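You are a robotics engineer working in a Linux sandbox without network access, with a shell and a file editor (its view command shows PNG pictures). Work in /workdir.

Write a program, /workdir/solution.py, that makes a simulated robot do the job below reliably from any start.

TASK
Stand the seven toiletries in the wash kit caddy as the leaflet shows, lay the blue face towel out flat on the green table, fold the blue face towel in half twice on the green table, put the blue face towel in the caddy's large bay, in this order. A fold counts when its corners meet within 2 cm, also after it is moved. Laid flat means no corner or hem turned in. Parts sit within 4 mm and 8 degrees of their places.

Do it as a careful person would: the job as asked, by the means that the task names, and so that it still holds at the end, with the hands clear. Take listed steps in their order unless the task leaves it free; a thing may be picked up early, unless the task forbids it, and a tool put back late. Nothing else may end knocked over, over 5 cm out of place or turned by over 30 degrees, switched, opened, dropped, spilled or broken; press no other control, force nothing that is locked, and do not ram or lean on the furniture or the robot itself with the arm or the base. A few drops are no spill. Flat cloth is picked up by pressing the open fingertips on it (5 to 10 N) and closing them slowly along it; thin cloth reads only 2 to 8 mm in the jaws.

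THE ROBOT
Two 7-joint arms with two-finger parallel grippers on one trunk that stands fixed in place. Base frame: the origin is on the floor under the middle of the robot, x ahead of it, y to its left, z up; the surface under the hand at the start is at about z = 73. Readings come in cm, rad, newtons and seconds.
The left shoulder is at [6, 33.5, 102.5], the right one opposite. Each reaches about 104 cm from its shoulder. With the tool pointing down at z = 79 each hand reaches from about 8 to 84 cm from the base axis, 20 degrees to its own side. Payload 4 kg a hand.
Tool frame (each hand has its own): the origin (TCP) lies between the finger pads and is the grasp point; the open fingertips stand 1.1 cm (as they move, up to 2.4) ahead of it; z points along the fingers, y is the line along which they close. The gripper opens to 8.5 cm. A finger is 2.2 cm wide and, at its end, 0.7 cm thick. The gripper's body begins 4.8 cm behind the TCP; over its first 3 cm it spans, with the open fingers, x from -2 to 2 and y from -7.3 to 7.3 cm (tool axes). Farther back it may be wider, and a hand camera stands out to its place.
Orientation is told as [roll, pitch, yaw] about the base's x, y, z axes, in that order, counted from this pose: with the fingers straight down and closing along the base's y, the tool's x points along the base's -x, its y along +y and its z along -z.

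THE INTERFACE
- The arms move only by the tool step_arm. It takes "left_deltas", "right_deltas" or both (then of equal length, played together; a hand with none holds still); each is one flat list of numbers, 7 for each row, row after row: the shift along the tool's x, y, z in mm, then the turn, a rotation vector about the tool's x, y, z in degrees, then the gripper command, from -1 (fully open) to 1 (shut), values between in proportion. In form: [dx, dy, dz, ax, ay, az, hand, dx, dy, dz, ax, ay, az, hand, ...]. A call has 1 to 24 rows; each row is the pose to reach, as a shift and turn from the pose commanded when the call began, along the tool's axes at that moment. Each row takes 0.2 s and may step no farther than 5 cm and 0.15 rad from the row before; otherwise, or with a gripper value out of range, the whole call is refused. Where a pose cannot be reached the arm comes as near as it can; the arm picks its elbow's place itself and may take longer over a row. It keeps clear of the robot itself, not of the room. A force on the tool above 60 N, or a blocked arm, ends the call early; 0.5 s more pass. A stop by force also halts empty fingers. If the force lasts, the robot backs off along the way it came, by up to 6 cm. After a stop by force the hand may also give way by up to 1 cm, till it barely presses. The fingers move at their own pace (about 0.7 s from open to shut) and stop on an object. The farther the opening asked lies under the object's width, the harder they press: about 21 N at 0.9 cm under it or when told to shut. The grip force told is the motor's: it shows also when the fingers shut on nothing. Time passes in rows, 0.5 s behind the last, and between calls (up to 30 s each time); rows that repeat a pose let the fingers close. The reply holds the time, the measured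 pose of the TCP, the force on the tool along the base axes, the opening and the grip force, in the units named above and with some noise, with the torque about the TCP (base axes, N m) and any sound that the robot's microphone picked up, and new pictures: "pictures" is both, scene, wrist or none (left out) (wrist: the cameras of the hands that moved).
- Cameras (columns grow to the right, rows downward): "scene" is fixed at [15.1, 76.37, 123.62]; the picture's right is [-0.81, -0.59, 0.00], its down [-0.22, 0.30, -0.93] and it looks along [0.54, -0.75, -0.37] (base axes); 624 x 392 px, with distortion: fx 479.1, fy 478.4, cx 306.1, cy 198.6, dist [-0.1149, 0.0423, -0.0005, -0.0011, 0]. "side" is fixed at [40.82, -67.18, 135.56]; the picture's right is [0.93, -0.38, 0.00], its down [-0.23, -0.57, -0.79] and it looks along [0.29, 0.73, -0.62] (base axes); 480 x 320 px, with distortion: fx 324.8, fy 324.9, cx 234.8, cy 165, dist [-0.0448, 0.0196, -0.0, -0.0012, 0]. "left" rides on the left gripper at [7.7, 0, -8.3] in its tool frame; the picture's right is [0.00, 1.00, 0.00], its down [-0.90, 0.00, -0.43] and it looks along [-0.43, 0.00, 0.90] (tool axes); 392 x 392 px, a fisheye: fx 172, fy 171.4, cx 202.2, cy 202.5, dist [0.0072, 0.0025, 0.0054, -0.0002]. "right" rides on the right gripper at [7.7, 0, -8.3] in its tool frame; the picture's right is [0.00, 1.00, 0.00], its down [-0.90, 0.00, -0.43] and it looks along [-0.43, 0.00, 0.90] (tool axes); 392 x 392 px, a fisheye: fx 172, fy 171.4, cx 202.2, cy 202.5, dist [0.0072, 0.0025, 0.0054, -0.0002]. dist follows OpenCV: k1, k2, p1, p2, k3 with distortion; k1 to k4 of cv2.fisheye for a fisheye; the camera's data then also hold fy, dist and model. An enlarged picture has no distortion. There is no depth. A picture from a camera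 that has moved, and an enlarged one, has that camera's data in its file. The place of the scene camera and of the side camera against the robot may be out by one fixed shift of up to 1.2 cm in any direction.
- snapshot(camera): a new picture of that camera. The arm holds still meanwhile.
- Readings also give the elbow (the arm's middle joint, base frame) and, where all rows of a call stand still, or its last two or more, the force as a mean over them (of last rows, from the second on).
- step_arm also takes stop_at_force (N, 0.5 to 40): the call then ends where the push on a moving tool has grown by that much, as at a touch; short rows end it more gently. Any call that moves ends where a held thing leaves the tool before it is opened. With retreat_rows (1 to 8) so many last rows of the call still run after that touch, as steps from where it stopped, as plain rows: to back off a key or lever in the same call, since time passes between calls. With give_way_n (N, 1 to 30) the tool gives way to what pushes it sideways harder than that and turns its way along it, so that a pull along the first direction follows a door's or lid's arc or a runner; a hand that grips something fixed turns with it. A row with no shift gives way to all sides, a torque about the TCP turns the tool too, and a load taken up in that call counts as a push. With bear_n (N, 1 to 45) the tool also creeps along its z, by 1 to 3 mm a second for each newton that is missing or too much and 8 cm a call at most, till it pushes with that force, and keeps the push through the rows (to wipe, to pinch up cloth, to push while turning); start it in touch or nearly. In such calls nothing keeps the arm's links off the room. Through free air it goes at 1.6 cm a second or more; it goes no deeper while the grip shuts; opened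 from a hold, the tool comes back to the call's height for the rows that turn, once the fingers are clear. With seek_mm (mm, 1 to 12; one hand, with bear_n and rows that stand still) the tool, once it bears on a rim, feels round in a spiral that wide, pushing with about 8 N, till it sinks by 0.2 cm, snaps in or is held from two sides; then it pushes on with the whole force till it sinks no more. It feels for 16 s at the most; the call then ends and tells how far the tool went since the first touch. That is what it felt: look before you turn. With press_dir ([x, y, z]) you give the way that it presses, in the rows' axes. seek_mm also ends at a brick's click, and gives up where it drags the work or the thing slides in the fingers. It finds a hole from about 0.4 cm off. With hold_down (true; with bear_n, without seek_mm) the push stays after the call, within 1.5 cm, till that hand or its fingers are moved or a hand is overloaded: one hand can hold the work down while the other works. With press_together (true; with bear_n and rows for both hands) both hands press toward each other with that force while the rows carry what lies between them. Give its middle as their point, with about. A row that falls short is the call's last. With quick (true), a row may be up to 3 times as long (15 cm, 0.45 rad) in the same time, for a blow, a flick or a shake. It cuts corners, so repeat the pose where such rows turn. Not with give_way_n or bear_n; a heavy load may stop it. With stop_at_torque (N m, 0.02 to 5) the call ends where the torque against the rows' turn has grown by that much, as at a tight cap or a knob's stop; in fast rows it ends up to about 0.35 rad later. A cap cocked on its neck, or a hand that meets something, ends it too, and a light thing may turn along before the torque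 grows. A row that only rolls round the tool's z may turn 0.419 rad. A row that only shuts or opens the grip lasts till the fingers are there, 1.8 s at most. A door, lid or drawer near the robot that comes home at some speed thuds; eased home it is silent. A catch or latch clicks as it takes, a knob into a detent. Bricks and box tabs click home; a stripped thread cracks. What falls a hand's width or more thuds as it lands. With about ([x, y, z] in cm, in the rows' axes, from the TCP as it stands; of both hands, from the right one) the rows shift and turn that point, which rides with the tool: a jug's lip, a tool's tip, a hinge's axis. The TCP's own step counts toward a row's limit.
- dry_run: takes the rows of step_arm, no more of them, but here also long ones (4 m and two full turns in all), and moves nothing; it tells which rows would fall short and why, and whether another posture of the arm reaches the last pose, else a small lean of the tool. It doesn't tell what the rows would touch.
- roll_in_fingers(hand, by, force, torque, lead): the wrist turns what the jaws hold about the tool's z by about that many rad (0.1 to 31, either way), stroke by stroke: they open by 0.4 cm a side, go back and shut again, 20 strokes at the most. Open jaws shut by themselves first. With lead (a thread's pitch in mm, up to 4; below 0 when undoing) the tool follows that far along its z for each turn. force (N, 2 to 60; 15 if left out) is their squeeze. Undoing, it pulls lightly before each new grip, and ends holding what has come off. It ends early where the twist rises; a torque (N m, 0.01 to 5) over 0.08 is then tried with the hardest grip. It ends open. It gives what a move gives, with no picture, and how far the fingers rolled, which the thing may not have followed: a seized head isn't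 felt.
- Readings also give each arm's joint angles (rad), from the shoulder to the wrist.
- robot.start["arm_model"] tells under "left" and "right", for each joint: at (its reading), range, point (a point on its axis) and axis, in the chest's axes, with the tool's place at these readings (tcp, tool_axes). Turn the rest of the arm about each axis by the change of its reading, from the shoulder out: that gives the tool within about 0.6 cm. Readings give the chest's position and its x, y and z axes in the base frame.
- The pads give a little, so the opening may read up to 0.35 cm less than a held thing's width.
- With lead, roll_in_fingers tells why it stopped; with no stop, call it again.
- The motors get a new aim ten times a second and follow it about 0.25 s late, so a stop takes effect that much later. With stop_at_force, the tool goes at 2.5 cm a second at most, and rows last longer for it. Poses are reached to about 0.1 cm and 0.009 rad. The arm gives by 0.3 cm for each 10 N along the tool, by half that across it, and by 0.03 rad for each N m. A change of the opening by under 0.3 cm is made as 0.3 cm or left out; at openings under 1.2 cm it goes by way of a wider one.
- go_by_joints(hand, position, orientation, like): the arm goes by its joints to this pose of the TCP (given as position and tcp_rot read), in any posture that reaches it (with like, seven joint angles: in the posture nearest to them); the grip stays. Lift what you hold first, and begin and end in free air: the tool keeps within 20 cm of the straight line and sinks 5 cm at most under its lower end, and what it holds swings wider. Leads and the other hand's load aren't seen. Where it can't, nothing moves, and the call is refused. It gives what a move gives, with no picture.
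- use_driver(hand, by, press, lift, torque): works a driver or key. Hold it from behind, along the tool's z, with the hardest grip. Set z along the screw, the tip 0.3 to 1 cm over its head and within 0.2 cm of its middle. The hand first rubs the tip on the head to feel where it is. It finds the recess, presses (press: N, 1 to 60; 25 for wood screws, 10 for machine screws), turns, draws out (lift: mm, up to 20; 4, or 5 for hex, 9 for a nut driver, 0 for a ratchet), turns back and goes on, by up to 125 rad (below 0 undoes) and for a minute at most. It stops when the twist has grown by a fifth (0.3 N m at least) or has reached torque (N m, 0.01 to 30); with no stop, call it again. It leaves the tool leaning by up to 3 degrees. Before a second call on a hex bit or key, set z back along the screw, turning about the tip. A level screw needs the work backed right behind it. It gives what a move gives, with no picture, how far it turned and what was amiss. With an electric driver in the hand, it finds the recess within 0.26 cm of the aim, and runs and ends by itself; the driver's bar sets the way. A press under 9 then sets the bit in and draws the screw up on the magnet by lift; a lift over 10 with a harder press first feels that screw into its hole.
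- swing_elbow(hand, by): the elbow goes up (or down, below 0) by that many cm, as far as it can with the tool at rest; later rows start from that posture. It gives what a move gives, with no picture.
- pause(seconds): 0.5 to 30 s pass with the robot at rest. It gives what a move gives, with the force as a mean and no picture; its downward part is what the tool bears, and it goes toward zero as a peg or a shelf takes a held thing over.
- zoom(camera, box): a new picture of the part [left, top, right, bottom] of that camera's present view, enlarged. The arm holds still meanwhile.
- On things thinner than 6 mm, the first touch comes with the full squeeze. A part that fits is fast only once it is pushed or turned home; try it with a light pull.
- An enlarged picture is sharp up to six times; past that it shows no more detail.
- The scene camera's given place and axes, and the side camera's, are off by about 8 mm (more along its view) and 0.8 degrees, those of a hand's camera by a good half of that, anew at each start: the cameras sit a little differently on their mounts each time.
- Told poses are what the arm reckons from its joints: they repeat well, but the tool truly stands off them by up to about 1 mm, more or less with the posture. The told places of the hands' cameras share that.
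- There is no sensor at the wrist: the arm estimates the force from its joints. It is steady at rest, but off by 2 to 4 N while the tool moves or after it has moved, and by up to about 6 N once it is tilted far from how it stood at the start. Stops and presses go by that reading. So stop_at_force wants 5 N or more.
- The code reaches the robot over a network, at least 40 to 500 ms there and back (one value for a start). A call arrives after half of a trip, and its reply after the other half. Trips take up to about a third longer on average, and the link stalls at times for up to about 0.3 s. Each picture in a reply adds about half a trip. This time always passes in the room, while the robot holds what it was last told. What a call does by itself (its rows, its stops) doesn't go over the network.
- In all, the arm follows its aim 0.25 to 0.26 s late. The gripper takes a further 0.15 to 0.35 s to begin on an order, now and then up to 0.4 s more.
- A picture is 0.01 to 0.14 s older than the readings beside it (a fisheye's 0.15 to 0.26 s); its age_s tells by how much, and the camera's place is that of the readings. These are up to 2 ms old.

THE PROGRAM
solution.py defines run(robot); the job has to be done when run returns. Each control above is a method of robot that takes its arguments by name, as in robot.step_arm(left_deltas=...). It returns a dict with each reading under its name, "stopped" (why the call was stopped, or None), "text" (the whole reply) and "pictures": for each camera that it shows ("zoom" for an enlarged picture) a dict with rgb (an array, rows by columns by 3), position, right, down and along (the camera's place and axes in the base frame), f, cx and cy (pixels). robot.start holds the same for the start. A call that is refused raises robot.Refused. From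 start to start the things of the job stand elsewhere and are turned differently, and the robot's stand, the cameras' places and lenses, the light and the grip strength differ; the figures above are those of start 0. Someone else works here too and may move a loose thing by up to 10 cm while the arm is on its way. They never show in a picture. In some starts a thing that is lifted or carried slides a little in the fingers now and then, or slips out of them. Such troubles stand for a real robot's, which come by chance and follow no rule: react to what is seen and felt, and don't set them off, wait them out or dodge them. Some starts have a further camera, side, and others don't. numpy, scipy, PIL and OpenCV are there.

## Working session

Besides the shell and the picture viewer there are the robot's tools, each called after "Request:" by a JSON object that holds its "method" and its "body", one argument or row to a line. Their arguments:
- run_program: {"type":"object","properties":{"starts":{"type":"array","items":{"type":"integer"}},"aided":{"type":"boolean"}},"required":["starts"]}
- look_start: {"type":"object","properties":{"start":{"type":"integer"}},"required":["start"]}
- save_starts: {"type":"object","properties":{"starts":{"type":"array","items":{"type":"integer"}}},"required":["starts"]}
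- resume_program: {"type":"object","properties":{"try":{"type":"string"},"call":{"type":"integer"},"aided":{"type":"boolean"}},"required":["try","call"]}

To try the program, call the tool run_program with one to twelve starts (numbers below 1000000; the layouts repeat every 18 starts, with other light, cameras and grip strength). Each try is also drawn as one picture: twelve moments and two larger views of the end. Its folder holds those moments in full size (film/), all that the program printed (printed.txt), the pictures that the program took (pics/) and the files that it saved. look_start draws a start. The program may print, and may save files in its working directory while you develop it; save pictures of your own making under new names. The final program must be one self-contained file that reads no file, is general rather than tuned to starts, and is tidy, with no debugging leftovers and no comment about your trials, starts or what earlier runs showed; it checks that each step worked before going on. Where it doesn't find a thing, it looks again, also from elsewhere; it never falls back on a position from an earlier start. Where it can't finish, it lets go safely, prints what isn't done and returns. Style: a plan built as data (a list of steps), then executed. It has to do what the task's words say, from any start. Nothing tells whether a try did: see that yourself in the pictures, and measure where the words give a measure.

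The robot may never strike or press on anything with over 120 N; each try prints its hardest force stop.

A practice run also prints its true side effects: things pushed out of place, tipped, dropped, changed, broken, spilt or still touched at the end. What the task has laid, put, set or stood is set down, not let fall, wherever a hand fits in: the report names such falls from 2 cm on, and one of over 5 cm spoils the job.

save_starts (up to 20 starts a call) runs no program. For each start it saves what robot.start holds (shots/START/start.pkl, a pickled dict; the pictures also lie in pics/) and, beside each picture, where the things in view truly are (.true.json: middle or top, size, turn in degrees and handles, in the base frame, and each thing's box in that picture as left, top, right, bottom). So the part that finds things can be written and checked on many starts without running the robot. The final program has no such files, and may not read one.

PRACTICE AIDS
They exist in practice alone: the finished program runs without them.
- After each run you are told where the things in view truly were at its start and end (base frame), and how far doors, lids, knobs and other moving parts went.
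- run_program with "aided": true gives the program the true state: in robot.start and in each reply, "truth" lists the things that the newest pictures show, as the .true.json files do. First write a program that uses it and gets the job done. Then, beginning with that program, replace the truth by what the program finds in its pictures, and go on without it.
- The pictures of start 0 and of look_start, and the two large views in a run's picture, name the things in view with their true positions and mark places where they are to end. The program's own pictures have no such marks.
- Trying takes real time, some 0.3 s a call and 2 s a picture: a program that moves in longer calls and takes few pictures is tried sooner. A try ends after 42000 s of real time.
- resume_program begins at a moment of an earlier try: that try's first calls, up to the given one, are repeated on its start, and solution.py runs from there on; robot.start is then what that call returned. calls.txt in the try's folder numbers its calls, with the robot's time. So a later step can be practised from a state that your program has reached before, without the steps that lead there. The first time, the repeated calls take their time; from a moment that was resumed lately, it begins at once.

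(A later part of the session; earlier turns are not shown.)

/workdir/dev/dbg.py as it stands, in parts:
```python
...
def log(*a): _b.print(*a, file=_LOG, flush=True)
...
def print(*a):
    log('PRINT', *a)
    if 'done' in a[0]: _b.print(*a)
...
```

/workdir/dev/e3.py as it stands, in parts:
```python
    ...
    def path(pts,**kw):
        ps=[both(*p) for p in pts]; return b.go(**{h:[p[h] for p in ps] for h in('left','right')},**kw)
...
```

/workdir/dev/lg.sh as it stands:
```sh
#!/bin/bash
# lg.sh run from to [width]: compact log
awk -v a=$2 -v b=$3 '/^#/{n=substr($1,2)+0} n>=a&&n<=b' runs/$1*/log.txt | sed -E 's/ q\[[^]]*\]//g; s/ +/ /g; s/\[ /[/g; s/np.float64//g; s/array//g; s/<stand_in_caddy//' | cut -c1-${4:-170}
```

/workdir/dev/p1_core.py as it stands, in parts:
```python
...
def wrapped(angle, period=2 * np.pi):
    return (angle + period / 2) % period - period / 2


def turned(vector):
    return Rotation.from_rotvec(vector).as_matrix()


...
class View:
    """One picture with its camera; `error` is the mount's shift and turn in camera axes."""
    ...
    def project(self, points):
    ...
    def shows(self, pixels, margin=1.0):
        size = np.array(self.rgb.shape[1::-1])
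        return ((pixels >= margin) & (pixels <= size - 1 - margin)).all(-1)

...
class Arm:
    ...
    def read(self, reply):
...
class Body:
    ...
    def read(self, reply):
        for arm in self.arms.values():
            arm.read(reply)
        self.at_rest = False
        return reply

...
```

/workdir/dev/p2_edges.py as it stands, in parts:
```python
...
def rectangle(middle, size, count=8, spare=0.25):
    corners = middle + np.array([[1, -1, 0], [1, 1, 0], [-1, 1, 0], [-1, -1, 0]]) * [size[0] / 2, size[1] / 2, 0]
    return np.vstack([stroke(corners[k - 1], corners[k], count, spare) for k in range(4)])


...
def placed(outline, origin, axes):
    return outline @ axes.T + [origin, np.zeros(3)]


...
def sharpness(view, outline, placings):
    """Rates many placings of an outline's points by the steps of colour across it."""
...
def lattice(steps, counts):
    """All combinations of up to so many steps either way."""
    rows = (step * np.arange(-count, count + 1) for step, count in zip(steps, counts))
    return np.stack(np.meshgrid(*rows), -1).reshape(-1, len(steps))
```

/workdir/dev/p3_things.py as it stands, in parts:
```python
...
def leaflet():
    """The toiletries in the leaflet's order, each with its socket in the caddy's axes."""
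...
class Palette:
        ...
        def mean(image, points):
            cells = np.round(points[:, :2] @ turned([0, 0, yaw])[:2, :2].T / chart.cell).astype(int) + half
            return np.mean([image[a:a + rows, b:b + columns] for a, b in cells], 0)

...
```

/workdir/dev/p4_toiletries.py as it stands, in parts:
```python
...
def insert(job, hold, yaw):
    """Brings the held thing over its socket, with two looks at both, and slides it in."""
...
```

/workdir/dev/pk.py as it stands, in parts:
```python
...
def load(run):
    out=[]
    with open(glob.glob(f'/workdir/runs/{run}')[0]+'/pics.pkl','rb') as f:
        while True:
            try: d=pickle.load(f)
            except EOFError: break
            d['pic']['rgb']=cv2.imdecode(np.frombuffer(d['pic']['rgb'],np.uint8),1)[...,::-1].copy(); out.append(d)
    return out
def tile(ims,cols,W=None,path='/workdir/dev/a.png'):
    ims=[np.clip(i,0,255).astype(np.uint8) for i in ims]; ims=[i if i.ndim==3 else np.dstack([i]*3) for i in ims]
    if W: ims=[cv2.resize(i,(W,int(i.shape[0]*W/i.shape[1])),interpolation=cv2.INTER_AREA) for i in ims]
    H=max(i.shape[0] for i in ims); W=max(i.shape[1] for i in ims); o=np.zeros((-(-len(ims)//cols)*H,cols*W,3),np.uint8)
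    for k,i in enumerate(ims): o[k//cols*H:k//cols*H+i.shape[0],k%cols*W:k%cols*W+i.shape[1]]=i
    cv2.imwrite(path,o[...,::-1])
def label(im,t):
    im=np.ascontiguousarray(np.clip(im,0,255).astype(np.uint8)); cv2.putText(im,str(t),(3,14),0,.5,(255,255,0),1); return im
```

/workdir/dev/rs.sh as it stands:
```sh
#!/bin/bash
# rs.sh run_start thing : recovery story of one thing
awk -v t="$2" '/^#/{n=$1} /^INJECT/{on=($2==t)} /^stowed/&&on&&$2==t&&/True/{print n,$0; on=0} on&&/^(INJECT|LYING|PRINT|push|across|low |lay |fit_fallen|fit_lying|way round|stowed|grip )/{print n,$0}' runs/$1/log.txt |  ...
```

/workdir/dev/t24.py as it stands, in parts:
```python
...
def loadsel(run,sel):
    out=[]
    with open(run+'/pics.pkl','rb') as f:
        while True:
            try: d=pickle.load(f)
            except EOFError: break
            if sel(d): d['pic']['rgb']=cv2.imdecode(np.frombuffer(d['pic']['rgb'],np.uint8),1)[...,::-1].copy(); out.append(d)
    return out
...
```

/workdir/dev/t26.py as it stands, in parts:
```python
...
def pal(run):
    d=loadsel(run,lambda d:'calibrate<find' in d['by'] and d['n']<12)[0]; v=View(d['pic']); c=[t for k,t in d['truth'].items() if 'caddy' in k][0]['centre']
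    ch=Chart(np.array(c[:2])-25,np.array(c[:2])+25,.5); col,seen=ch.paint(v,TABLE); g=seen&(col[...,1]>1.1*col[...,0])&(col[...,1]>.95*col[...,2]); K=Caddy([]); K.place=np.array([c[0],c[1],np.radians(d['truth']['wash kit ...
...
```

```bash
cd /workdir && cat dev/p6_*.py dev/dbg.py dev/e10.py dev/t16.py dev/t24.py dev/t26.py dev/off.py
```

```text
# ---------------------------------------------------------------- the plan

def always(job):
    return True


Step = namedtuple("Step", "name action worked can_begin tries vital", defaults=(always, always, 3, True))


def make_plan(job):
    """The steps in their order. After one that is not vital has failed, the rest is still worth doing."""
    return [Step("find the caddy", find_caddy),
            Step("match the hands' cameras", match_cameras, vital=False),
            *(Step(f"stand the {thing.name} in the caddy", partial(stand_in_caddy, thing), partial(is_stowed, thing),
                   tries=7, vital=False) for thing in job.toiletries),
            Step("find the towel", find_towel),
            Step("lay the towel out flat", lay_out, is_flat, tries=8),
            Step("fold the towel in half", fold_away, is_halved, is_flat, 4),
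            Step("fold the towel in half again", fold_across, is_quartered, is_halved, 4),
            Step("put the towel in the large bay", put_in_bay, lies_in_bay, is_quartered, 4)]


def let_go_safely(job):
    """Sets down whatever the hands hold, and lifts them clear."""
    body, arms = job.body, job.body.arms
    with suppress(Trouble):
        if job.hold is not None:
            job.hold.put_aside()
    pinching = [hand for hand in HANDS if arms[hand].asked < 1.0 and job.towel is not None]
    with suppress(Trouble):
        if pinching:
            body.follow({hand: raised(arms[hand].pose, min(0.0, RIM + 4.5 - arms[hand].pose[2])) for hand in pinching},
                        step=2.0)
            let_go(job, dict.fromkeys(pinching, np.zeros(2)), 4.0)
    for hand in HANDS:
        with suppress(Trouble):
            job.rise(hand, TABLE + 20)


def attempt(job, step):
    """Tries a step once and checks it; tells whether it worked."""
    try:
        step.action(job)
        if step.worked(job):
            return True
        print(f"{step.name}: the check failed")
    except Trouble as trouble:
        print(f"{step.name}: {trouble}")
        let_go_safely(job)
        with suppress(Trouble):
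            if job.towel is not None:
                find_towel(job)
    job.tries[step.action] += 1
    return False


def execute(job, plan):
    """Works through the plan, going back where a step's starting state is lost; returns the steps not done."""
    index, skipped = 0, []
    while index < len(plan):
        step = plan[index]
        if job.tries[step.action] >= step.tries:
            if step.vital:
                break
            skipped.append(step)
            index += 1
        elif not step.can_begin(job):
            index -= 1
        elif attempt(job, step):
            index += 1
    return skipped + plan[index:]


def run(robot):
    job = Job(robot)
    not_done = execute(job, make_plan(job))
    let_go_safely(job)
    for step in not_done:
        print("not done:", step.name)
    if not not_done:
        print("all steps are done")


# ================= development wrapper =================
import builtins as _b, pickle as _pk, time as _tm, traceback as _tb, sys as _sys, os as _os
np.set_printoptions(precision=2, suppress=True, linewidth=220)
_LOG = open('log.txt', 'w'); TRUTH = {}; _PICS = []; _T0 = _tm.time(); _ST = {'t': 0, 'n': 0}
def log(*a): _b.print(*a, file=_LOG, flush=True)
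def _stack():
    return '<'.join(f.name for f in _tb.extract_stack()[::-1] if f.filename.endswith('solution.py') and f.name not in ('<genexpr>','look','view_from','stand_in_caddy','_stack','call','play','follow','move','run','_run','_wrapped','<lambda>'))[:60]
class _Proxy:
    def __init__(s, r):
        s._r = r; s.Refused = r.Refused; s.start = dict(r.start); s._note(r.start, 'start')
        if 'arm_model' not in s.start: log('no arm model in start')
    def _note(s, r, name):
        for t in r.get('truth') or []: TRUTH[t['name']] = t
        if 't' in r: _ST['t'] = r['t']
        if 'left_position' in r: _ST['read'] = {k: v for k, v in r.items() if k.startswith(('left_', 'right_'))}
        for c, p in (r.get('pictures') or {}).items():
            q = dict(p); q['rgb'] = cv2.imencode('.png', p['rgb'][..., ::-1])[1].tobytes()
            with open('pics.pkl', 'ab') as f: _pk.dump(dict(n=_ST['n'], t=_ST['t'], cam=_ST.get('cam', c) if c == 'zoom' else c, kind=c, by=_stack(), pic=q, truth=dict(TRUTH), read=_ST.get('read'), err={k: v.copy() for k, v in _ST.get('err', {}).items()}), f)
    def __getattr__(s, name):
        def call(**k):
            _ST['n'] += 1; _ST['cam'] = k.get('camera')
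            try: r = getattr(s._r, name)(**k)
            except s._r.Refused as e:
                _ST['n'] -= 1; log(f'  REFUSED {name} {_stack()}: {e}'); raise
            s._note(r, name); o = ''
            hs = [h for h in HANDS if h + '_deltas' in k or k.get('hand') == h]
            for h in hs:
                if h + '_position' in r: o += f" {h[0].upper()}{np.array(r[h+'_position'])}{np.degrees(r[h+'_tcp_rot']).round().astype(int)} F{np.round(r[h+'_contact_force']).astype(int)} w{r[h+'_grip_width']} g{r[h+'_grip_force']:.0f} q{np.round(r[h+'_joint angles'],1)}"
            if name != 'pause': log(f"#{_ST['n']} {_ST['t']:.0f}s {name[:4]} {_stack()}{o}" + (f" STOP {r['stopped'][:90]}" if r.get('stopped') else '') + ''.join(f' SOUND {v}' for kk, v in r.items() if 'sound' in kk or 'heard' in kk))
            return r
        return call
_init = Body.__init__
def _binit(s, r): _init(s, r); _ST['err'] = s.camera_error
Body.__init__ = _binit
def print(*a):
    log('PRINT', *a)
    if 'done' in a[0]: _b.print(*a)
_run = run
def run(robot):
    try: _run(_Proxy(robot))
    except Exception: log(_tb.format_exc()); _b.print("X")
    log('wall', round(_tm.time() - _T0), 'sim', _ST['t'], 'cpu', round(_tm.process_time()))
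import re as _re
_m = _re.search(r'start(\d+)', _os.getcwd() + ' '.join(_sys.argv)); _K = int(_m[1]) if _m else _os.getpid()
log('cwd', _os.getcwd(), _K)
def V(name, default):
    v = globals().get('VARIANTS', {}).get(name)
    if v is None: return default
    x = v[0][(_K // v[1]) % len(v[0])]; log('VARIANT', name, x); return x
def _C():
    t = TRUTH.get('blue face towel'); return None if t is None else np.array(t['own_corners'])
def towel_log(job, tag=None):
    if tag == 'hang':
        job.body.robot.snapshot(camera='scene')
    c = _C()
    if c is None: return
    t = TRUTH['blue face towel']
    log('TOWEL', tag or '', _stack().split('<')[1 if tag else 2][:11], 'c2', c[2], 'd0', c[0]-c[2], 'd1', c[1]-c[2], 'd3', c[3]-c[2], 'top', t['top_z'], 'open', t['lies_open'], 'quad', (np.array(t['corners'])-c[2])[:,:2].ravel(), 'hands', *(np.array(_ST['read'][h+'_position'])-c[2] for h in HANDS), '|')
    if not tag: log('SEEN', (job.towel.corners - c[2, :2]).ravel(), 'sides', job.towel.sides, 'area', round(job.towel.area))
    if tag == 'bay': log('BAYPOS', job.caddy.own(c).ravel() - np.tile(BAY_MIDDLE, 4))
def true_ends(ends):
    c = _C()
    if c is None: return ends
    e = {h: np.linalg.norm(c[:, :2] - p, axis=1) for h, p in ends.items()}
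    log('ENDS', {h: (int(v.argmin()), round(float(v.min()), 2)) for h, v in e.items()})
    if globals().get('FALLBACK') and (max(v.min() for v in e.values()) > 1.5 or (e['left'].argmin() - e['right'].argmin()) % 2 == 0):
        log('FALLBACK'); return {'right': c[2, :2], 'left': c[3, :2]}
    return ends
def corner_log(i, found, old):
    c = _C()
    if c is not None: log('CORNER', i, 'moved', found - old, 'err', found - c[i, :2], found - c[3 - i, :2])
def lying_log(thing):
    t = TRUTH.get(thing.name)
    if t: log('LYING', thing.name, 'err', thing.middle() - t['centre'], 'at', np.array(t['centre']), 'yaw', round(np.degrees(angle_of(thing.axes[:, 2]))), {k: v for k, v in t.items() if k in ('yaw', 'tilt')})
if 'drop_now' not in globals():
    def drop_now(hold): pass

_DROPS=None
_plan=make_plan
def make_plan(job): return _plan(job)[:9]
def drop_now(hold):
    global _DROPS
    job=hold.job; body,arm=job.body,job.right
    if _DROPS is None:
        rng=np.random.default_rng(_K); _DROPS={job.toiletries[i].name:(w,rng.uniform(-1,1,3)) for i,w in zip(rng.choice(7,3,replace=False),rng.choice(['front','home','deck','side'],3,p=[.3,.35,.2,.15]))}
    if hold.thing.name not in _DROPS or 'carry<insert' not in _stack(): return
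    where,r=_DROPS.pop(hold.thing.name); log('INJECT',hold.thing.name,where)
    own=job.caddy.own(hold.taken_at[:2])
    spot={'front':(-17.5+r[0],8*r[1]),'side':(-2+3*r[0],-np.sign(r[1]+.5)*(9.6+2*r[2])),'home':own+.15*(np.array(hold.thing.socket)-own)}.get(where)
    if spot is not None:
        if any(np.linalg.norm(o[:,:2]-job.caddy.at(spot)[:2],axis=1).min()<4 for o in job.others(hold.thing)): spot=own
        hold.carry(np.r_[job.caddy.at(spot)[:2],arm.pose[2:]]); body.follow({'right':raised(arm.pose,-1.5)})
    else: body.follow({'right':shifted(arm.pose,[1.5*r[0],1.5*r[1],0])})
    body.follow({'right':shifted(arm.pose,[0,0,0,*lean_toward(heading(r[2]*np.pi),0.4 if spot is not None else 0.1)])})
    body.grip(['right'],hold.width+1.5,3); body.follow({'right':raised(arm.pose,6.0)}); body.grip(['right'],hold.width-.6,3)
from off import *
import sys
ims=[]
D=load(sys.argv[1])
for d in D:
    if d['kind']=='zoom' and d['cam']=='right': ims.append((d['n'],d['by'][:12],d['pic']['rgb']))
if len(sys.argv)<3: print(' '.join(f'{n}:{b}' for n,b,_ in ims))
sel=[i for i in ims if i[0] in map(int,sys.argv[2:])]
if sel: tile([label(cv2.resize(i[2],(380,int(380*i[2].shape[0]/i[2].shape[1])),interpolation=cv2.INTER_AREA),i[0]) for i in sel],min(4,len(sel)))
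from off import *
import sys,types
def loadsel(run,sel):
    out=[]
    with open(run+'/pics.pkl','rb') as f:
        while True:
            try: d=pickle.load(f)
            except EOFError: break
            if sel(d): d['pic']['rgb']=cv2.imdecode(np.frombuffer(d['pic']['rgb'],np.uint8),1)[...,::-1].copy(); out.append(d)
    return out
def arm_of(d):
    r=d['read']; axes=Rotation.from_euler('xyz',r['right_tcp_rot']).as_matrix()@DOWN
    return types.SimpleNamespace(axes=axes,pose=pose_of(r['right_position'],axes,0),opening=r['right_grip_width'])
if __name__=='__main__':
  for run in sorted(glob.glob('/workdir/runs/'+sys.argv[1])):
    hold=None
    for d in loadsel(run,lambda d:'picture<' in d['by']):
        arm=arm_of(d); view=View(d['pic'],d['err']['right'])
        if 'study' in d['by'] or 'pick' in d['by']:
            t=min((t for t in d['truth'].values() if t['name'].endswith(('box','bottle'))),key=lambda t:np.linalg.norm(t['centre'][:2]-arm.pose[:2]))
            thing=[x for x in leaflet() if x.name==t['name']][0]; hold=None
            if thing.round or arm.opening>thing.size[0]-.4 and len(sys.argv)<3: continue
            c=np.array(t['centre']); yaw=angle_of(arm.axes[:,0])+(0 if arm.opening<thing.size[0]-.4 else np.pi/2)
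            thing.stand(c[:2],yaw,c[2]-thing.height/2); thing.foot=fit_gripped(thing,view)
            hold=Hold(types.SimpleNamespace(right=arm),thing,arm.opening); t0=(c-arm.pose[:3])@arm.axes; print(); print(run[-12:],thing.name[:4],arm.opening,end=' ')
        if hold is None: continue
        hold.arm=arm; hold.carry_along(); s=hold.slide_of_edges(view); t=d['truth'][thing.name]
        print('|',s[:2],LOGGED[-1][-1],'true',((t['centre']-arm.pose[:3])@arm.axes-t0)[[0,2]],end=' ')
from t24 import *
ims=[]
def pal(run):
    d=loadsel(run,lambda d:'calibrate<find' in d['by'] and d['n']<12)[0]; v=View(d['pic']); c=[t for k,t in d['truth'].items() if 'caddy' in k][0]['centre']
    ch=Chart(np.array(c[:2])-25,np.array(c[:2])+25,.5); col,seen=ch.paint(v,TABLE); g=seen&(col[...,1]>1.1*col[...,0])&(col[...,1]>.95*col[...,2]); K=Caddy([]); K.place=np.array([c[0],c[1],np.radians(d['truth']['wash kit caddy']['yaw']+90)]); g&=K.covers(ch.xy,6)&~K.covers(ch.xy,2.5); return Palette(np.median(col[g],0))
def others(d,nm):
    o=[]
    for t in leaflet():
        T=d['truth'].get(t.name)
        if T and t.name!=nm and T['tilt']<10: t.stand(T['centre'][:2],np.radians(T['yaw'])+np.pi/2*0,T['centre'][2]-t.height/2); o.append(t.hull())
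    return o
if __name__=='__main__':
  for run,ns,nm in (('014_start227',(136,139,143),'mouthwash bottle'),('014_start224',(297,300,303),'soap box'),('014_start225',(227,234,237),'soap box'),('014_start225',(204,211,214),'soap box'),('014_start221',(130,140,143),'mouthwash bottle'),('014_start221',(200,203,206),'mouthwash bottle'),('014_start223',(426,451,454,457),'toothpaste box'),('014_start223',(341,344,347),'toothpaste box'),('014_start219',(94,97,100),'shampoo bottle'),('014_start219',(114,146,119),'shampoo bottle'),('014_start224',(162,165,168),'lotion bottle'),('014_start227',(219,222,225),'lotion bottle')):
    run='/workdir/runs/'+run; D=loadsel(run,lambda d:d['kind']=='zoom' and d['n'] in ns); T=D[-1]['truth'][nm]
    thing=[t for t in leaflet() if t.name==nm][0]; views=[View(d['pic'],d['err']['right']) for d in D]; P=pal(run); t0=time.time()
    ways=fit_fallen(thing,views,P,np.array(T['centre'][:2])+[1,-1])
    if ways is None: print('none',run,LOGGED[-1:]); continue
    thing.foot,thing.axes=ways[0]; rw=[sum(right_way_round(thing,v,w) for v in views) for w in ways]
    if not thing.round: thing.foot,thing.axes=ways[int(np.argmax(rw))]
    print(run[-3:],nm[:5],'err',thing.middle()-T['centre'],'tilt',round(np.degrees(np.arccos(thing.axes[2,2]))),T['tilt'],'cost',LOGGED[-1][-1],np.array(rw),thing.axes[2,:2],round(time.time()-t0,1))
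    im=views[-1].rgb.copy()
    for p in views[-1].project(thing.skin()@thing.axes.T+thing.foot): cv2.circle(im,tuple(int(round(x)) for x in p),1,(255,255,0),-1)
    ims.append(cv2.resize(im,(380,380)))
  tile(ims,4)
from pk import *
import pickle,time,glob,os
src=''.join(open('/workdir/dev/'+f).read() for f in sorted(os.listdir('/workdir/dev')) if f[0]=='p' and f[1].isdigit())
exec(src)
LOGGED=[]
def log(*a): LOGGED.append(a)
```

```bash
cd /workdir && for s in 260 262 266; do echo == $s; dev/rs.sh 017_start$s talc 24 130; done
```

```text
== 260
#341 INJECT talc box front
#347 PRINT the talc box slipped out of the fingers
#355 fit_lying talc box 0 [43.09 -28.92 2.25] [2.78 0.91 1. 0.87]
#355 fit_lying talc box 1 [42.37 -29.04 2.35] [2.73 0.93 1. 0.8 ]
#359 fit_lying talc box 0 [42.99 -28.54 2.45] [2.83 0.93 0.98 0.92]
#359 fit_lying talc box 1 [42.51 -29.02 2.35] [2.74 0.91 1. 0.84]
#362 way round [0.16 -0.05]
#362 LYING talc box err [-0.11 -0.14 -1.7 ] at [43.1 -28.4 75.8] yaw -40 {'yaw': 53.0, 'tilt': 69}
#362 low 0.0 [44.37 -29.69 76.1 0.61 0.74 -0.69] [42.83 -28.42 79. 0.39 0.47 -3.83]
#362 across 0.0 [42.99 -28.54 75.58 0. 0. -3.83]
#362 PRINT there is no room to take the talc box
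#368 fit_lying talc box 0 [43.05 -28.6 2.4 ] [2.84 0.94 1. 0.89]
#368 fit_lying talc box 1 [48.09 -34.48 0.05] [2.74 0.9 0.99 0.85]
#372 fit_lying talc box 0 [42.83 -28.7 2.4 ] [2.83 0.92 1. 0.91]
#372 fit_lying talc box 1 [42.47 -29.06 2.35] [2.76 0.91 1. 0.84]
#375 way round [0.16 -0.04]
#375 LYING talc box err [-0.27 -0.3 -1.7 ] at [43.1 -28.4 75.8] yaw -42 {'yaw': 53.0, 'tilt': 69}
#375 low 0.0 [44.15 -29.92 76.1 0.65 0.71 -0.74] [42.68 -28.57 79. 0.41 0.45 -3.88]
#375 across 0.0 [42.83 -28.7 75.58 0. 0. -3.88]
#375 PRINT there is no room to take the talc box
#381 fit_lying talc box 0 [43.01 -28.64 2.45] [2.83 0.92 1. 0.9 ]
#381 fit_lying talc box 1 [43.73 -29.48 1.95] [2.74 0.89 0.99 0.86]
#385 fit_lying talc box 0 [42.91 -28.62 2.4 ] [2.84 0.94 0.98 0.92]
#385 fit_lying talc box 1 [42.91 -28.5 2.45] [2.75 0.89 1. 0.85]
== 262
#383 INJECT talc box front
#389 PRINT the talc box slipped out of the fingers
#400 fit_lying talc box 0 [51.88 -29.31 0.1 ] [2.94 0.98 0.99 0.97]
#400 fit_lying talc box 1 [51.76 -30.03 0.15] [2.79 0.92 1. 0.87]
#404 fit_lying talc box 0 [51.9 -29.29 0.1 ] [2.94 0.97 1. 0.97]
#404 fit_lying talc box 1 [51.9 -29.29 0.4 ] [2.8 0.92 1. 0.88]
#407 way round [0. 0.]
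#407 LYING talc box err [-0.1 0.01 0. ] at [52. -29.3 74.1] yaw -174 {'yaw': -83.0, 'tilt': 90}
#407 low -5.543366555875362 [50.11 -29.47 76.1 0.1 -0.96 -3.04] [52.1 -29.27 79. 0.06 -0.61 -6.18]
#407 across 0.0 [51.9 -29.29 75.58 0. 0. -3.04]
#407 push [57.57 -28.73 76.02 0. 0. -1.47] [49.71 -29.51 76.02 0. 0. -1.47]
#417 fit_lying talc box 0 [44.88 -29.83 0.1 ] [2.87 0.97 0.97 0.94]
#417 fit_lying talc box 1 [48.96 -22.63 1.5 ] [2.83 0.93 1. 0.9 ]
#420 fit_lying talc box 0 [44.66 -29.81 0.05] [2.91 0.98 0.97 0.97]
#420 fit_lying talc box 1 [44.66 -29.93 0.3 ] [2.76 0.91 0.96 0.89]
#423 way round [0.01 0. ]
#423 LYING talc box err [-0.04 -0.01 0. ] at [44.7 -29.8 74.1] yaw -177 {'yaw': -85.0, 'tilt': 90}
#423 low -15.996667737014345 [42.86 -29.9 76.1 0.05 -0.96 -3.09] [44.86 -29.8 79. 0.03 -0.61 0.05]
#423 across 0.3407273484503315 [42.38 -29.93 75.58 0. 0. -3.09]
#427 lay ((1.401827898340747), ([61.08, -16.79, 76.07, 0. , 0. , -2.11]))
#439 fit_lying talc box 0 [63.57 -10.45 1.35] [2.78 0.93 0.98 0.87]
#439 fit_lying talc box 1 [63.45 -13.81 2.55] [2.83 0.96 0.95 0.92]
#443 fit_lying talc box 0 [63.11 -15.83 2.7 ] [2.66 0.9 1. 0.77]
#443 fit_lying talc box 1 [64.07 -14.27 2.25] [2.77 0.93 0.97 0.87]
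== 266
#424 INJECT talc box home
#430 PRINT the talc box slipped out of the fingers
#435 fit_lying talc box 0 [51.12 -24.42 0.25] [2.42 0.92 0.63 0.87]
#435 fit_lying talc box 1 [50.64 -24.42 0.55] [2.52 0.88 0.79 0.85]
#438 fit_lying talc box 0 [52.46 -26.08 2. ] [2.32 0.81 0.73 0.78]
#438 fit_lying talc box 1 [52.58 -25.84 1.8 ] [2.47 0.81 0.94 0.73]
#441 way round [0.3 -0.04]
#441 LYING talc box err [9.88 -16.24 2.4 ] at [42.7 -9.6 74.9] yaw -77 {'yaw': -110.0, 'tilt': 90}
#441 low 0.0 [52.99 -27.6 76.1 0.93 0.22 -1.34] [52.53 -25.65 79. 0.59 0.14 -4.48]
#441 across 0.0 [52.58 -25.84 78.11 0. 0. -4.48]
#441 PRINT there is no room to take the talc box
#444 fit_lying talc box 0 [56. -28.06 1.65] [2.72 0.92 0.92 0.88]
#444 fit_lying talc box 1 [54.56 -25.9 0.4 ] [2.76 0.94 0.95 0.87]
#447 fit_lying talc box 0 [56.02 -27.92 1.7 ] [2.72 0.93 0.88 0.9 ]
#447 fit_lying talc box 1 [54.7 -26. 2.35] [2.69 0.89 0.95 0.86]
#450 way round [-0.15 0.22]
#450 LYING talc box err [13.32 -18.32 1.6 ] at [42.7 -9.6 74.9] yaw 97 {'yaw': -110.0, 'tilt': 90}
#450 low 0.0 [55.79 -26.14 76.1 -0.95 -0.12 -4.58] [56.04 -28.12 79. -0.61 -0.08 -1.44]
#450 across 0.0 [56.02 -27.92 77.98 0. 0. -4.58]
#450 PRINT there is no room to take the talc box
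#453 fit_lying talc box 0 [53.2 -30.02 1.2 ] [2.67 0.9 0.95 0.82]
#453 fit_lying talc box 1 [56.92 -28.34 1.65] [2.76 0.98 0.81 0.97]
#456 fit_lying talc box 0 [56.58 -30.36 1.7 ] [2.59 0.95 0.71 0.93]
#456 fit_lying talc box 1 [54.9 -26.4 2.35] [2.73 0.92 0.93 0.88]
```

```bash
cd /workdir && cat > dev/t34.py <<'EOF'
from t24 import *
ims=[]
for run,ns in (('017_start260',(355,359,362)),('017_start262',(400,439,443)),('017_start266',(435,438))):
    D=loadsel('/workdir/runs/'+run,lambda d:d['kind']=='zoom' and d['n'] in ns)
    for d in D:
        im=d['pic']['rgb']; ims.append(label(cv2.resize(im,(400,400),interpolation=cv2.INTER_AREA),f"{run[-3:]} {d['n']} {im.shape[:2]}"))
tile(ims,4)
EOF
cd dev && python3 t34.py
```

```text
(no output)
```

View /workdir/dev/a.png

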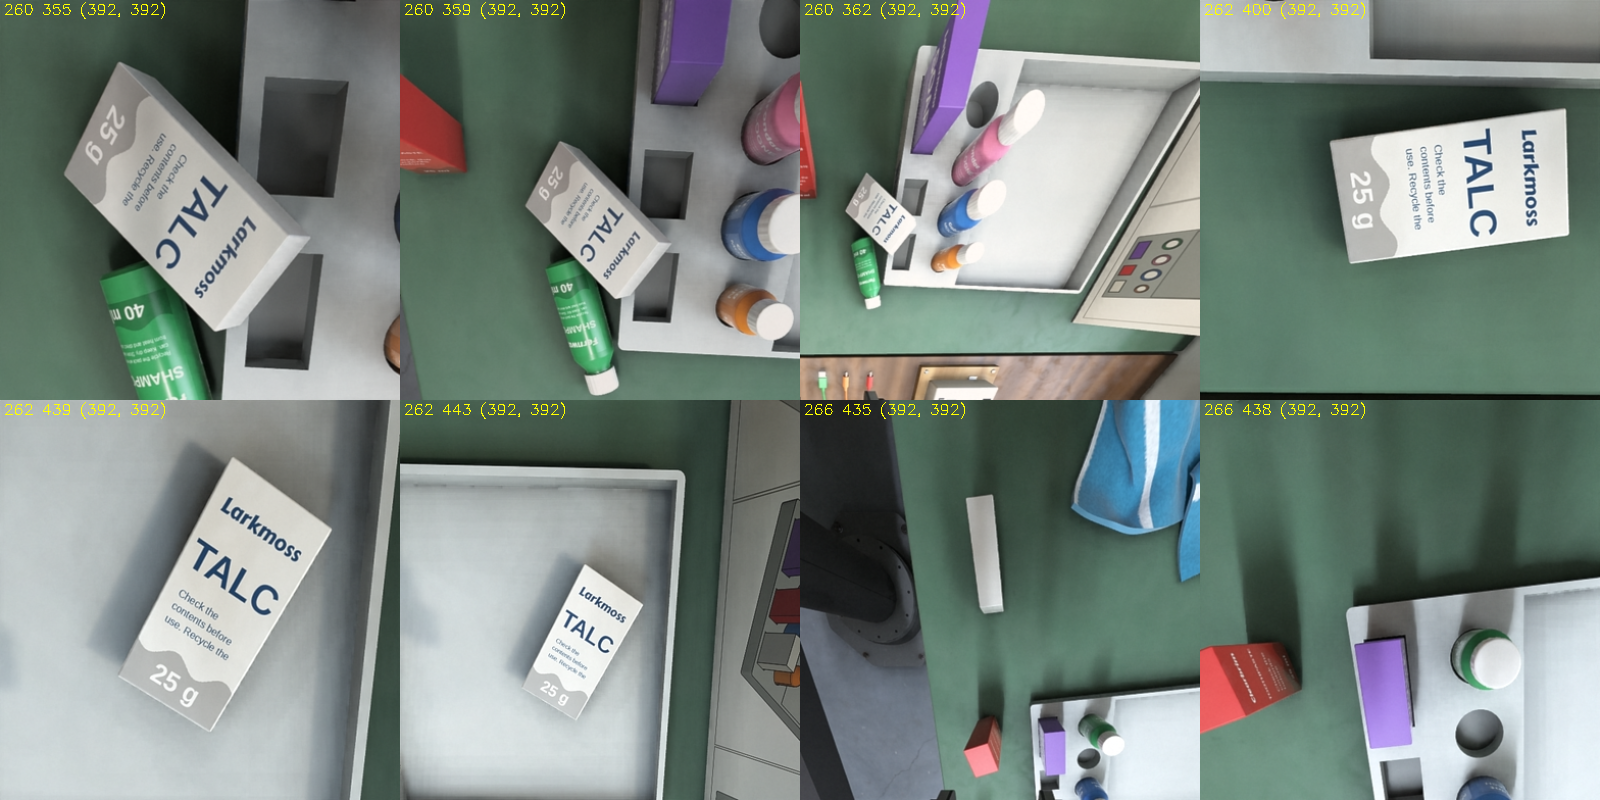

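```bash
cd /workdir && cat dev/p2_*.py; dev/rs.sh 017_start262 talc 60 130 | sed -n 25,50p; dev/rs.sh 017_start266 cologne 12 150
```

```text
# ---------------------------------------------------------------- fitting outlines to pictures

def ring(middle, radius, count=32):
    """Points on a level circle, and the directions along it (counterclockwise)."""
    outward = heading(np.linspace(0, 2 * np.pi, count, endpoint=False)).T
    flat = np.zeros((count, 1))
    return np.stack([middle + np.hstack([radius * outward, flat]), np.hstack([left_of(outward.T).T, flat])], 1)


def stroke(start, end, count=8, spare=0.25):
    """Points on a straight edge, and the direction along it."""
    start, end = np.asarray(start, float), np.asarray(end, float)
    along = unit(end - start)
    points = np.linspace(start + spare * along, end - spare * along, count)
    return np.stack([points, np.tile(along, (count, 1))], 1)


def rectangle(middle, size, count=8, spare=0.25):
    corners = middle + np.array([[1, -1, 0], [1, 1, 0], [-1, 1, 0], [-1, -1, 0]]) * [size[0] / 2, size[1] / 2, 0]
    return np.vstack([stroke(corners[k - 1], corners[k], count, spare) for k in range(4)])


def reverse(outline):
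    return outline * [[1.0], [-1.0]]


def placed(outline, origin, axes):
    return outline @ axes.T + [origin, np.zeros(3)]


class Trace:
    """Where a picture shows an outline: the first clear step of colour, coming from its left side."""

    def __init__(self, view, outline, reach):
        points = outline[:, 0]
        pixels = view.project(points)
        along = view.project(points + 0.01 * outline[:, 1]) - pixels
        self.across = -left_of(-along.T).T / np.linalg.norm(along, axis=1, keepdims=True)
        self.scale = np.abs((points - view.place) @ view.axes[:, 2]) / view.focal[0]
        span = int(np.clip(reach / np.median(self.scale), 2, 60)) + 3
        steps = np.arange(-span, span + 1)
        lines = pixels[:, None] + steps[:, None] * self.across[:, None]
        beside = left_of(self.across.T).T[:, None]
        colours = np.mean([view.sample(lines + k * beside) for k in (-2, -1, 0, 1, 2)], 0)
        change = np.linalg.norm(colours[:, 2:] - colours[:, :-2], axis=2)
        before = np.cumsum(np.maximum(change - 8, 0), 1)
        merit = np.minimum(change, 40 + 0.1 * change)[:, 2:-1] - 0.5 * before[:, :-3]
        rows, best = np.arange(len(points)), merit.argmax(1) + 2
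        for _ in range(2):
            best = np.clip(best + (change[rows, best + 1] > change[rows, best]), 1, change.shape[1] - 2)
        low, peak, high = (change[rows, best + k] for k in (-1, 0, 1))
        offset = steps[best + 1] + np.clip(0.5 * (high - low) / np.maximum(2 * peak - low - high, 1e-6), -1, 1)
        self.pixels = pixels + offset[:, None] * self.across
        self.inside = view.shows(lines[:, 0]) & view.shows(lines[:, -1])
        self.found = self.inside & (peak > 12)

    def misses(self, view, outline):
        """How far each point of the outline lies from the traced edge."""
        return ((view.project(outline[:, 0]) - self.pixels) * self.across).sum(1) * self.scale * self.found


def fit_outlines(scene, guess, reaches, spread=None):
    """Tunes the numbers for which scene(numbers) gives pairs of a view and an outline.

    Returns the numbers and the share of the outlines that then lies on an edge.
    """
    numbers = guess = np.array(guess, float)
    weight = 0.0 if spread is None else 0.02 / np.asarray(spread)
    for reach in reaches:
        traces = [Trace(view, outline, reach) for view, outline in scene(numbers)]

        def misses(values):
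            return np.concatenate([trace.misses(*pair) for trace, pair in zip(traces, scene(values))])

        numbers = least_squares(lambda values: np.r_[misses(values), (values - guess) * weight], numbers,
                                loss="cauchy", f_scale=max(0.02, reach / 5), max_nfev=25).x
    found = np.concatenate([trace.found for trace in traces])
    inside = np.concatenate([trace.inside for trace in traces])
    near = np.abs(misses(numbers)) < np.maximum(0.06, np.concatenate([trace.scale for trace in traces]))
    return numbers, float((found & near).sum() / max(inside.sum(), 0.5 * len(inside)))


def sharpness(view, outline, placings):
    """Rates many placings of an outline's points by the steps of colour across it."""
    along = view.project(outline[:, 0] + 0.01 * outline[:, 1]) - view.project(outline[:, 0])
    x, y = left_of(along.T) / np.linalg.norm(along, axis=1)
    down, right = np.gradient(cv2.GaussianBlur(np.sqrt(np.float32(view.rgb)), (0, 0), 1.5), axis=(0, 1))
    tensor = np.dstack([(right * right).sum(2), (right * down).sum(2), (down * down).sum(2)])
    steps = (view.sample(view.project(placings), tensor) * np.column_stack([x * x, 2 * x * y, y * y])).sum(-1)
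    return (1 - 0.35 / (np.sqrt(np.abs(steps)) + 0.35)).mean(-1)


def lattice(steps, counts):
    """All combinations of up to so many steps either way."""
    rows = (step * np.arange(-count, count + 1) for step, count in zip(steps, counts))
    return np.stack(np.meshgrid(*rows), -1).reshape(-1, len(steps))
#446 way round [0.22 -0. ]
#446 LYING talc box err [1.87 0.53 0.8 ] at [62.2 -14.8 74.5] yaw -51 {'yaw': -31.0, 'tilt': 90}
#446 low -5.4932408818545895 [65.2 -15.67 76.1 0.75 0.6 -0.89] [63.94 -14.11 79. 0.48 0.38 -4.03]
#446 across 0.7336632172768097 [64.07 -14.27 76.11 0. 0. -4.03]
#450 PRINT the fingers did not get round the talc box
#456 fit_lying talc box 0 [64.25 -10.73 1.15] [2.74 0.92 0.97 0.86]
#456 fit_lying talc box 1 [64.01 -14.09 2.5 ] [2.86 0.96 0.99 0.92]
#459 fit_lying talc box 0 [63.07 -15.87 2.65] [2.66 0.91 0.99 0.76]
#459 fit_lying talc box 1 [62.23 -15.15 3.1 ] [2.74 0.92 0.95 0.88]
#462 way round [0.12 0.06]
#462 LYING talc box err [0.03 -0.35 0.8 ] at [62.2 -14.8 74.5] yaw -2 {'yaw': -31.0, 'tilt': 90}
#462 low -20.49417676974602 [64.03 -15.22 76.1 0.04 0.96 -0.04] [62.03 -15.14 79. 0.03 0.61 -3.18]
#462 across 4.113990431581586 [62.23 -15.15 76.11 0. 0. -3.18]
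#465 PRINT the fingers did not get round the talc box
#472 fit_lying talc box 0 [63.73 -10.53 1.35] [2.83 0.95 0.99 0.89]
#472 fit_lying talc box 1 [63.37 -13.65 2.6 ] [2.82 0.94 0.96 0.91]
#476 fit_lying talc box 0 [63.75 -10.63 1.65] [2.62 0.88 0.95 0.79]
#476 fit_lying talc box 1 [63.63 -10.27 1.2 ] [2.72 0.93 0.93 0.86]
#479 way round [-0.01 -0.11]
#479 LYING talc box err [1.43 4.53 0.8 ] at [62.2 -14.8 74.5] yaw -111 {'yaw': -31.0, 'tilt': 90}
#479 low 0.835194154233034 [62.98 -11.95 76.1 0.89 -0.35 -1.94] [63.7 -10.08 79. 0.57 -0.22 -5.08]
#479 across 1.077465038704527 [63.63 -10.27 76.11 0. 0. -1.94]
#487 PRINT the talc box is not in the fingers
#491 fit_lying talc box 0 [63.81 -13.33 2.45] [2.76 0.92 0.94 0.89]
#491 fit_lying talc box 1 [63.93 -13.09 2.35] [2.82 0.93 0.99 0.9 ]
#494 fit_lying talc box 0 [63.11 -14.39 2.85] [2.69 0.89 0.97 0.84]
#139 INJECT cologne bottle front
#145 PRINT the cologne bottle slipped out of the fingers
#161 fit_fallen cologne bottle [40.29 -43.3 76.48] [-0.01 0.03 1. ] 0.813
#164 grip cologne bottle ((1.3336845384555627), ([40.36, -43.31, 79.8 , 0. , 0. , -4.74]), (2.8), (-4.610465414826289))
#170 grip cologne bottle ((1.3353413290251046), ([40.29, -43.33, 79.8 , 0. , 0. , -4.74]), (2.8), (-4.610465414826289))
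#174 PRINT the fingers did not get round the cologne bottle
#190 fit_fallen cologne bottle [40.3 -43.31 76.46] [-0. 0.03 1. ] 0.81
#193 grip cologne bottle ((1.3334893800095073), ([40.36, -43.31, 79.8 , 0. , 0. , -4.74]), (2.8), (-4.610465414826289))
#199 grip cologne bottle ((1.3355725438382886), ([40.28, -43.33, 79.8 , 0. , 0. , -4.74]), (2.8), (-4.610465414826289))
#203 PRINT the fingers did not get round the cologne bottle
#219 fit_fallen cologne bottle [40.34 -43.29 76.49] [-0.01 0.04 1. ] 0.79
#222 grip cologne bottle ((1.3369387791292167), ([40.36, -43.34, 79.8 , 0. , 0. , -4.74]), (2.8), (-4.610465414826289))
```

```bash
cd /workdir && dev/lg.sh 017_start266 166 176 190; grep -n -i "cologne" runs/017_start266/*.txt | grep -v "log.txt" | head -5; python3 - <<'EOF'
import sys; sys.path.insert(0,'dev')
from t24 import *
D=loadsel('/workdir/runs/017_start266',lambda d:d['kind']=='zoom' and d['n'] in (161,164,170,172))
print(D[-1]['truth']['cologne bottle'])
tile([label(d['pic']['rgb'],d['n']) for d in D],4)
EOF
```

```text
#166 290s go_b swing<go<pick<attempt<execute R[40.67 -35.65 95.01][0 0 88] F[2 -1 0] w3.48 g0
#167 291s step go<pick<attempt<execute R[40.63 -35.64 90.38][0 0 88] F[3 0 0] w3.48 g0
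#168 292s step go<look_down_on<pick<attempt<execute R[40.68 -35.54 90.51][0 0 88] F[4 -2 1] w3.48 g0
#170 293s zoom look_down_on<pick<attempt<execute
fit_standing cologne bottle [40.29 -43.33 -0. ] 1.0
colours 1.0 0.4
grip cologne bottle ((1.3353413290251046), ([40.29, -43.33, 79.8 , 0. , 0. , -4.74]), (2.8), (-4.610465414826289))
#171 295s step pick<attempt<execute R[40.34 -43.31 84.97][0 0 88] F[1 -2 1] w3.8 g0
#173 296s zoom pick<attempt<execute
still 0.72 0.0
#174 298s step take<pick<attempt<execute R[40.33 -43.35 82.43][0 0 88] F[0 -3 3] w3.85 g0 STOP stopped in row 8 (right hand): the force on the tool changed by as much as was asked; the 
PRINT stand the cologne bottle in the caddy: the fingers did not get round the cologne bottle
#175 299s step rise<let_go_safely<attempt<execute R[40.25 -43.32 92.96][0 0 88] F[2 -1 -1] w3.8 g0
#176 300s step rise<go<view_round<look_for_coloured<locate<attempt<execute R[40.33 -43.39 95. ][0 -1 88] F[3 -2 -1] w3.8 g0
runs/017_start266/printed.txt:1:not done: stand the cologne bottle in the caddy
{'name': 'cologne bottle', 'centre': [40.4, -43.3, 77.4], 'size': [2.8, 2.8, 8.8], 'yaw': 42.0, 'tilt': 0, 'foot_top_z': [73.0, 81.8]}
```

```bash
cd /workdir && cat > dev/t35.py <<'EOF'
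from t24 import *
from t26 import pal
import subprocess
out=[]
for run in sorted(glob.glob('/workdir/runs/01[4-7]_*')):
    if not os.path.exists(run+'/log.txt') or 'fit_lying talc' not in open(run+'/log.txt').read(): continue
    D=loadsel(run,lambda d:d['kind']=='zoom' and d['by'].startswith('_note<view_round') and ('white' in d['by'] or 'look_round' in d['by']))
    P=pal(run)
    out.append((run[-12:],P.gain,D))
    print(run[-12:],[(d['n'],tuple(np.round(d['truth']['talc box']['centre'])),d['truth']['talc box']['tilt']) for d in D][::3][:5])
pickle.dump(out,open('/workdir/dev/talc.pkl','wb'))
EOF
cd dev && python3 t35.py | sed 's/np.float64//g; s/[()]//g' | cut -c1-220
```

```text
014_start225 []
015_start234 [349, 52.0, 12.0, 77.0, 0, 369, 52.0, 12.0, 77.0, 0, 385, 52.0, 12.0, 77.0, 0, 401, 52.0, 12.0, 77.0, 0, 418, 52.0, 12.0, 77.0, 0]
015_start236 [258, 55.0, -23.0, 76.0, 72, 267, 55.0, -23.0, 76.0, 72, 276, 55.0, -23.0, 76.0, 72, 292, 55.0, -23.0, 76.0, 72, 312, 55.0, -23.0, 76.0, 72]
015_start240 [482, 60.0, -24.0, 77.0, 60, 491, 60.0, -24.0, 77.0, 60, 500, 60.0, -24.0, 77.0, 60, 509, 60.0, -24.0, 77.0, 60, 518, 60.0, -24.0, 77.0, 60]
015_start244 [691, 65.0, -22.0, 76.0, 107, 707, 65.0, -22.0, 76.0, 107, 730, 65.0, -22.0, 76.0, 107, 750, 65.0, -22.0, 76.0, 107]
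015_start245 [718, 68.0, -32.0, 75.0, 90, 739, 68.0, -32.0, 77.0, 180]
017_start260 [352, 43.0, -28.0, 76.0, 69, 365, 43.0, -28.0, 76.0, 69, 378, 43.0, -28.0, 76.0, 69, 391, 43.0, -28.0, 76.0, 69, 404, 43.0, -28.0, 76.0, 69]
017_start262 [394, 52.0, -29.0, 74.0, 90, 417, 45.0, -30.0, 74.0, 90, 436, 62.0, -15.0, 74.0, 90, 456, 62.0, -15.0, 74.0, 90, 469, 62.0, -15.0, 74.0, 90]
017_start263 [396, 47.0, -14.0, 74.0, 90, 416, 47.0, -14.0, 74.0, 90, 436, 66.0, -29.0, 74.0, 90]
017_start266 [435, 43.0, -10.0, 75.0, 90, 444, 43.0, -10.0, 75.0, 90, 453, 43.0, -10.0, 75.0, 90, 462, 43.0, -10.0, 75.0, 90, 471, 43.0, -10.0, 75.0, 90]
```

```bash
cd /workdir && cat > dev/t36.py <<'EOF'
from t24 import *
data=pickle.load(open('/workdir/dev/talc.pkl','rb'))
thing=leaflet()[5]
def upper_face(thing, side):
    return rectangle(np.zeros(3), (thing.height, thing.size[side]), 8, 0.4)
def rough(thing, view, xy, z, search):
    fits=[]
    shifts=lattice((0.2,0.2,0.0),(int(search/0.2),)*2+(0,))+[*xy,0]
    for side in (0,1):
        for yaw in np.arange(0,np.pi,0.06):
            face=placed(upper_face(thing,side),[0,0,z+thing.size[1-side]],turned([0,0,yaw]))
            sides=np.array([sharpness(view,placed(e,[*xy,0],np.eye(3)),e[:,0]+shifts[:,None]) for e in np.split(face,4)])
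            s=sides.mean(0)+sides.min(0); i=s.argmax(); fits.append((s[i],side,yaw,shifts[i],sides[:,i]))
    return sorted(fits,key=lambda f:-f[0])
for run,gain,D in data:
    seen=set()
    for d in D:
        T=d['truth']['talc box']; v=View(d['pic'],d['err']['right']); c=np.array(T['centre'])
        key=tuple(np.round(c))
        if T['tilt']<20 or key in seen or not v.shows(v.project(c),40): continue
        seen.add(key); t0=time.time()
        z=73 if c[2]<74.3 or run[-3:] in ('266','260') else 73.4 if T['tilt']==90 else 74.4
        f=rough(thing,v,c[:2]+[1,2],z,7.0)
        o=[g for g in f if np.linalg.norm(g[3][:2]-c[:2])>2.5][:1]
        print(run[-3:],d['n'],T['tilt'],round(time.time()-t0,1),'best',round(f[0][0],2),f[0][1],f[0][3][:2]-c[:2],'yaw',round(wrapped(np.degrees(f[0][2])-T['yaw']-90,180)),f[0][4].round(2),'other',[round(g[0],2) for g in o])
EOF
cd dev && python3 t36.py
```

```text
236 258 72 7.9 best 1.49 1 [0.  0.4] yaw 75 [0.71 0.75 0.86 0.77] other [np.float64(1.13)]
240 482 60 8.2 best 1.23 0 [-2.6  1.4] yaw 64 [0.56 0.82 0.59 0.73] other [np.float64(1.23)]
244 691 107 6.4 best 1.51 0 [-0.2 -0.2] yaw -4 [0.75 0.74 0.76 0.82] other [np.float64(1.18)]
245 718 90 6.9 best 1.5 1 [ 0.  -0.2] yaw -43 [0.81 0.73 0.75 0.79] other [np.float64(0.97)]
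245 739 180 7.0 best 0.99 1 [ 0.  -1.8] yaw -89 [0.4  0.8  0.39 0.82] other [np.float64(0.95)]
260 352 69 6.6 best 1.36 0 [ 0.  -0.2] yaw -5 [0.73 0.66 0.75 0.67] other [np.float64(1.35)]
262 394 90 6.5 best 1.73 0 [0. 0.] yaw 0 [0.86 0.86 0.91 0.87] other [np.float64(0.99)]
262 417 90 6.8 best 1.67 0 [0. 0.] yaw -2 [0.85 0.82 0.9  0.85] other [np.float64(1.12)]
262 436 90 7.1 best 1.12 1 [2.4 0.4] yaw 68 [0.52 0.7  0.53 0.65] other [np.float64(1.09)]
263 396 90 6.7 best 1.72 0 [ 0.  -0.2] yaw -1 [0.85 0.89 0.85 0.89] other [np.float64(1.2)]
263 430 90 7.4 best 1.41 0 [0. 0.] yaw 0 [0.73 0.74 0.76 0.69] other [np.float64(1.0)]
266 435 90 6.9 best 1.37 1 [ 0.  -0.2] yaw -64 [0.89 0.77 0.86 0.59] other [np.float64(0.73)]
```

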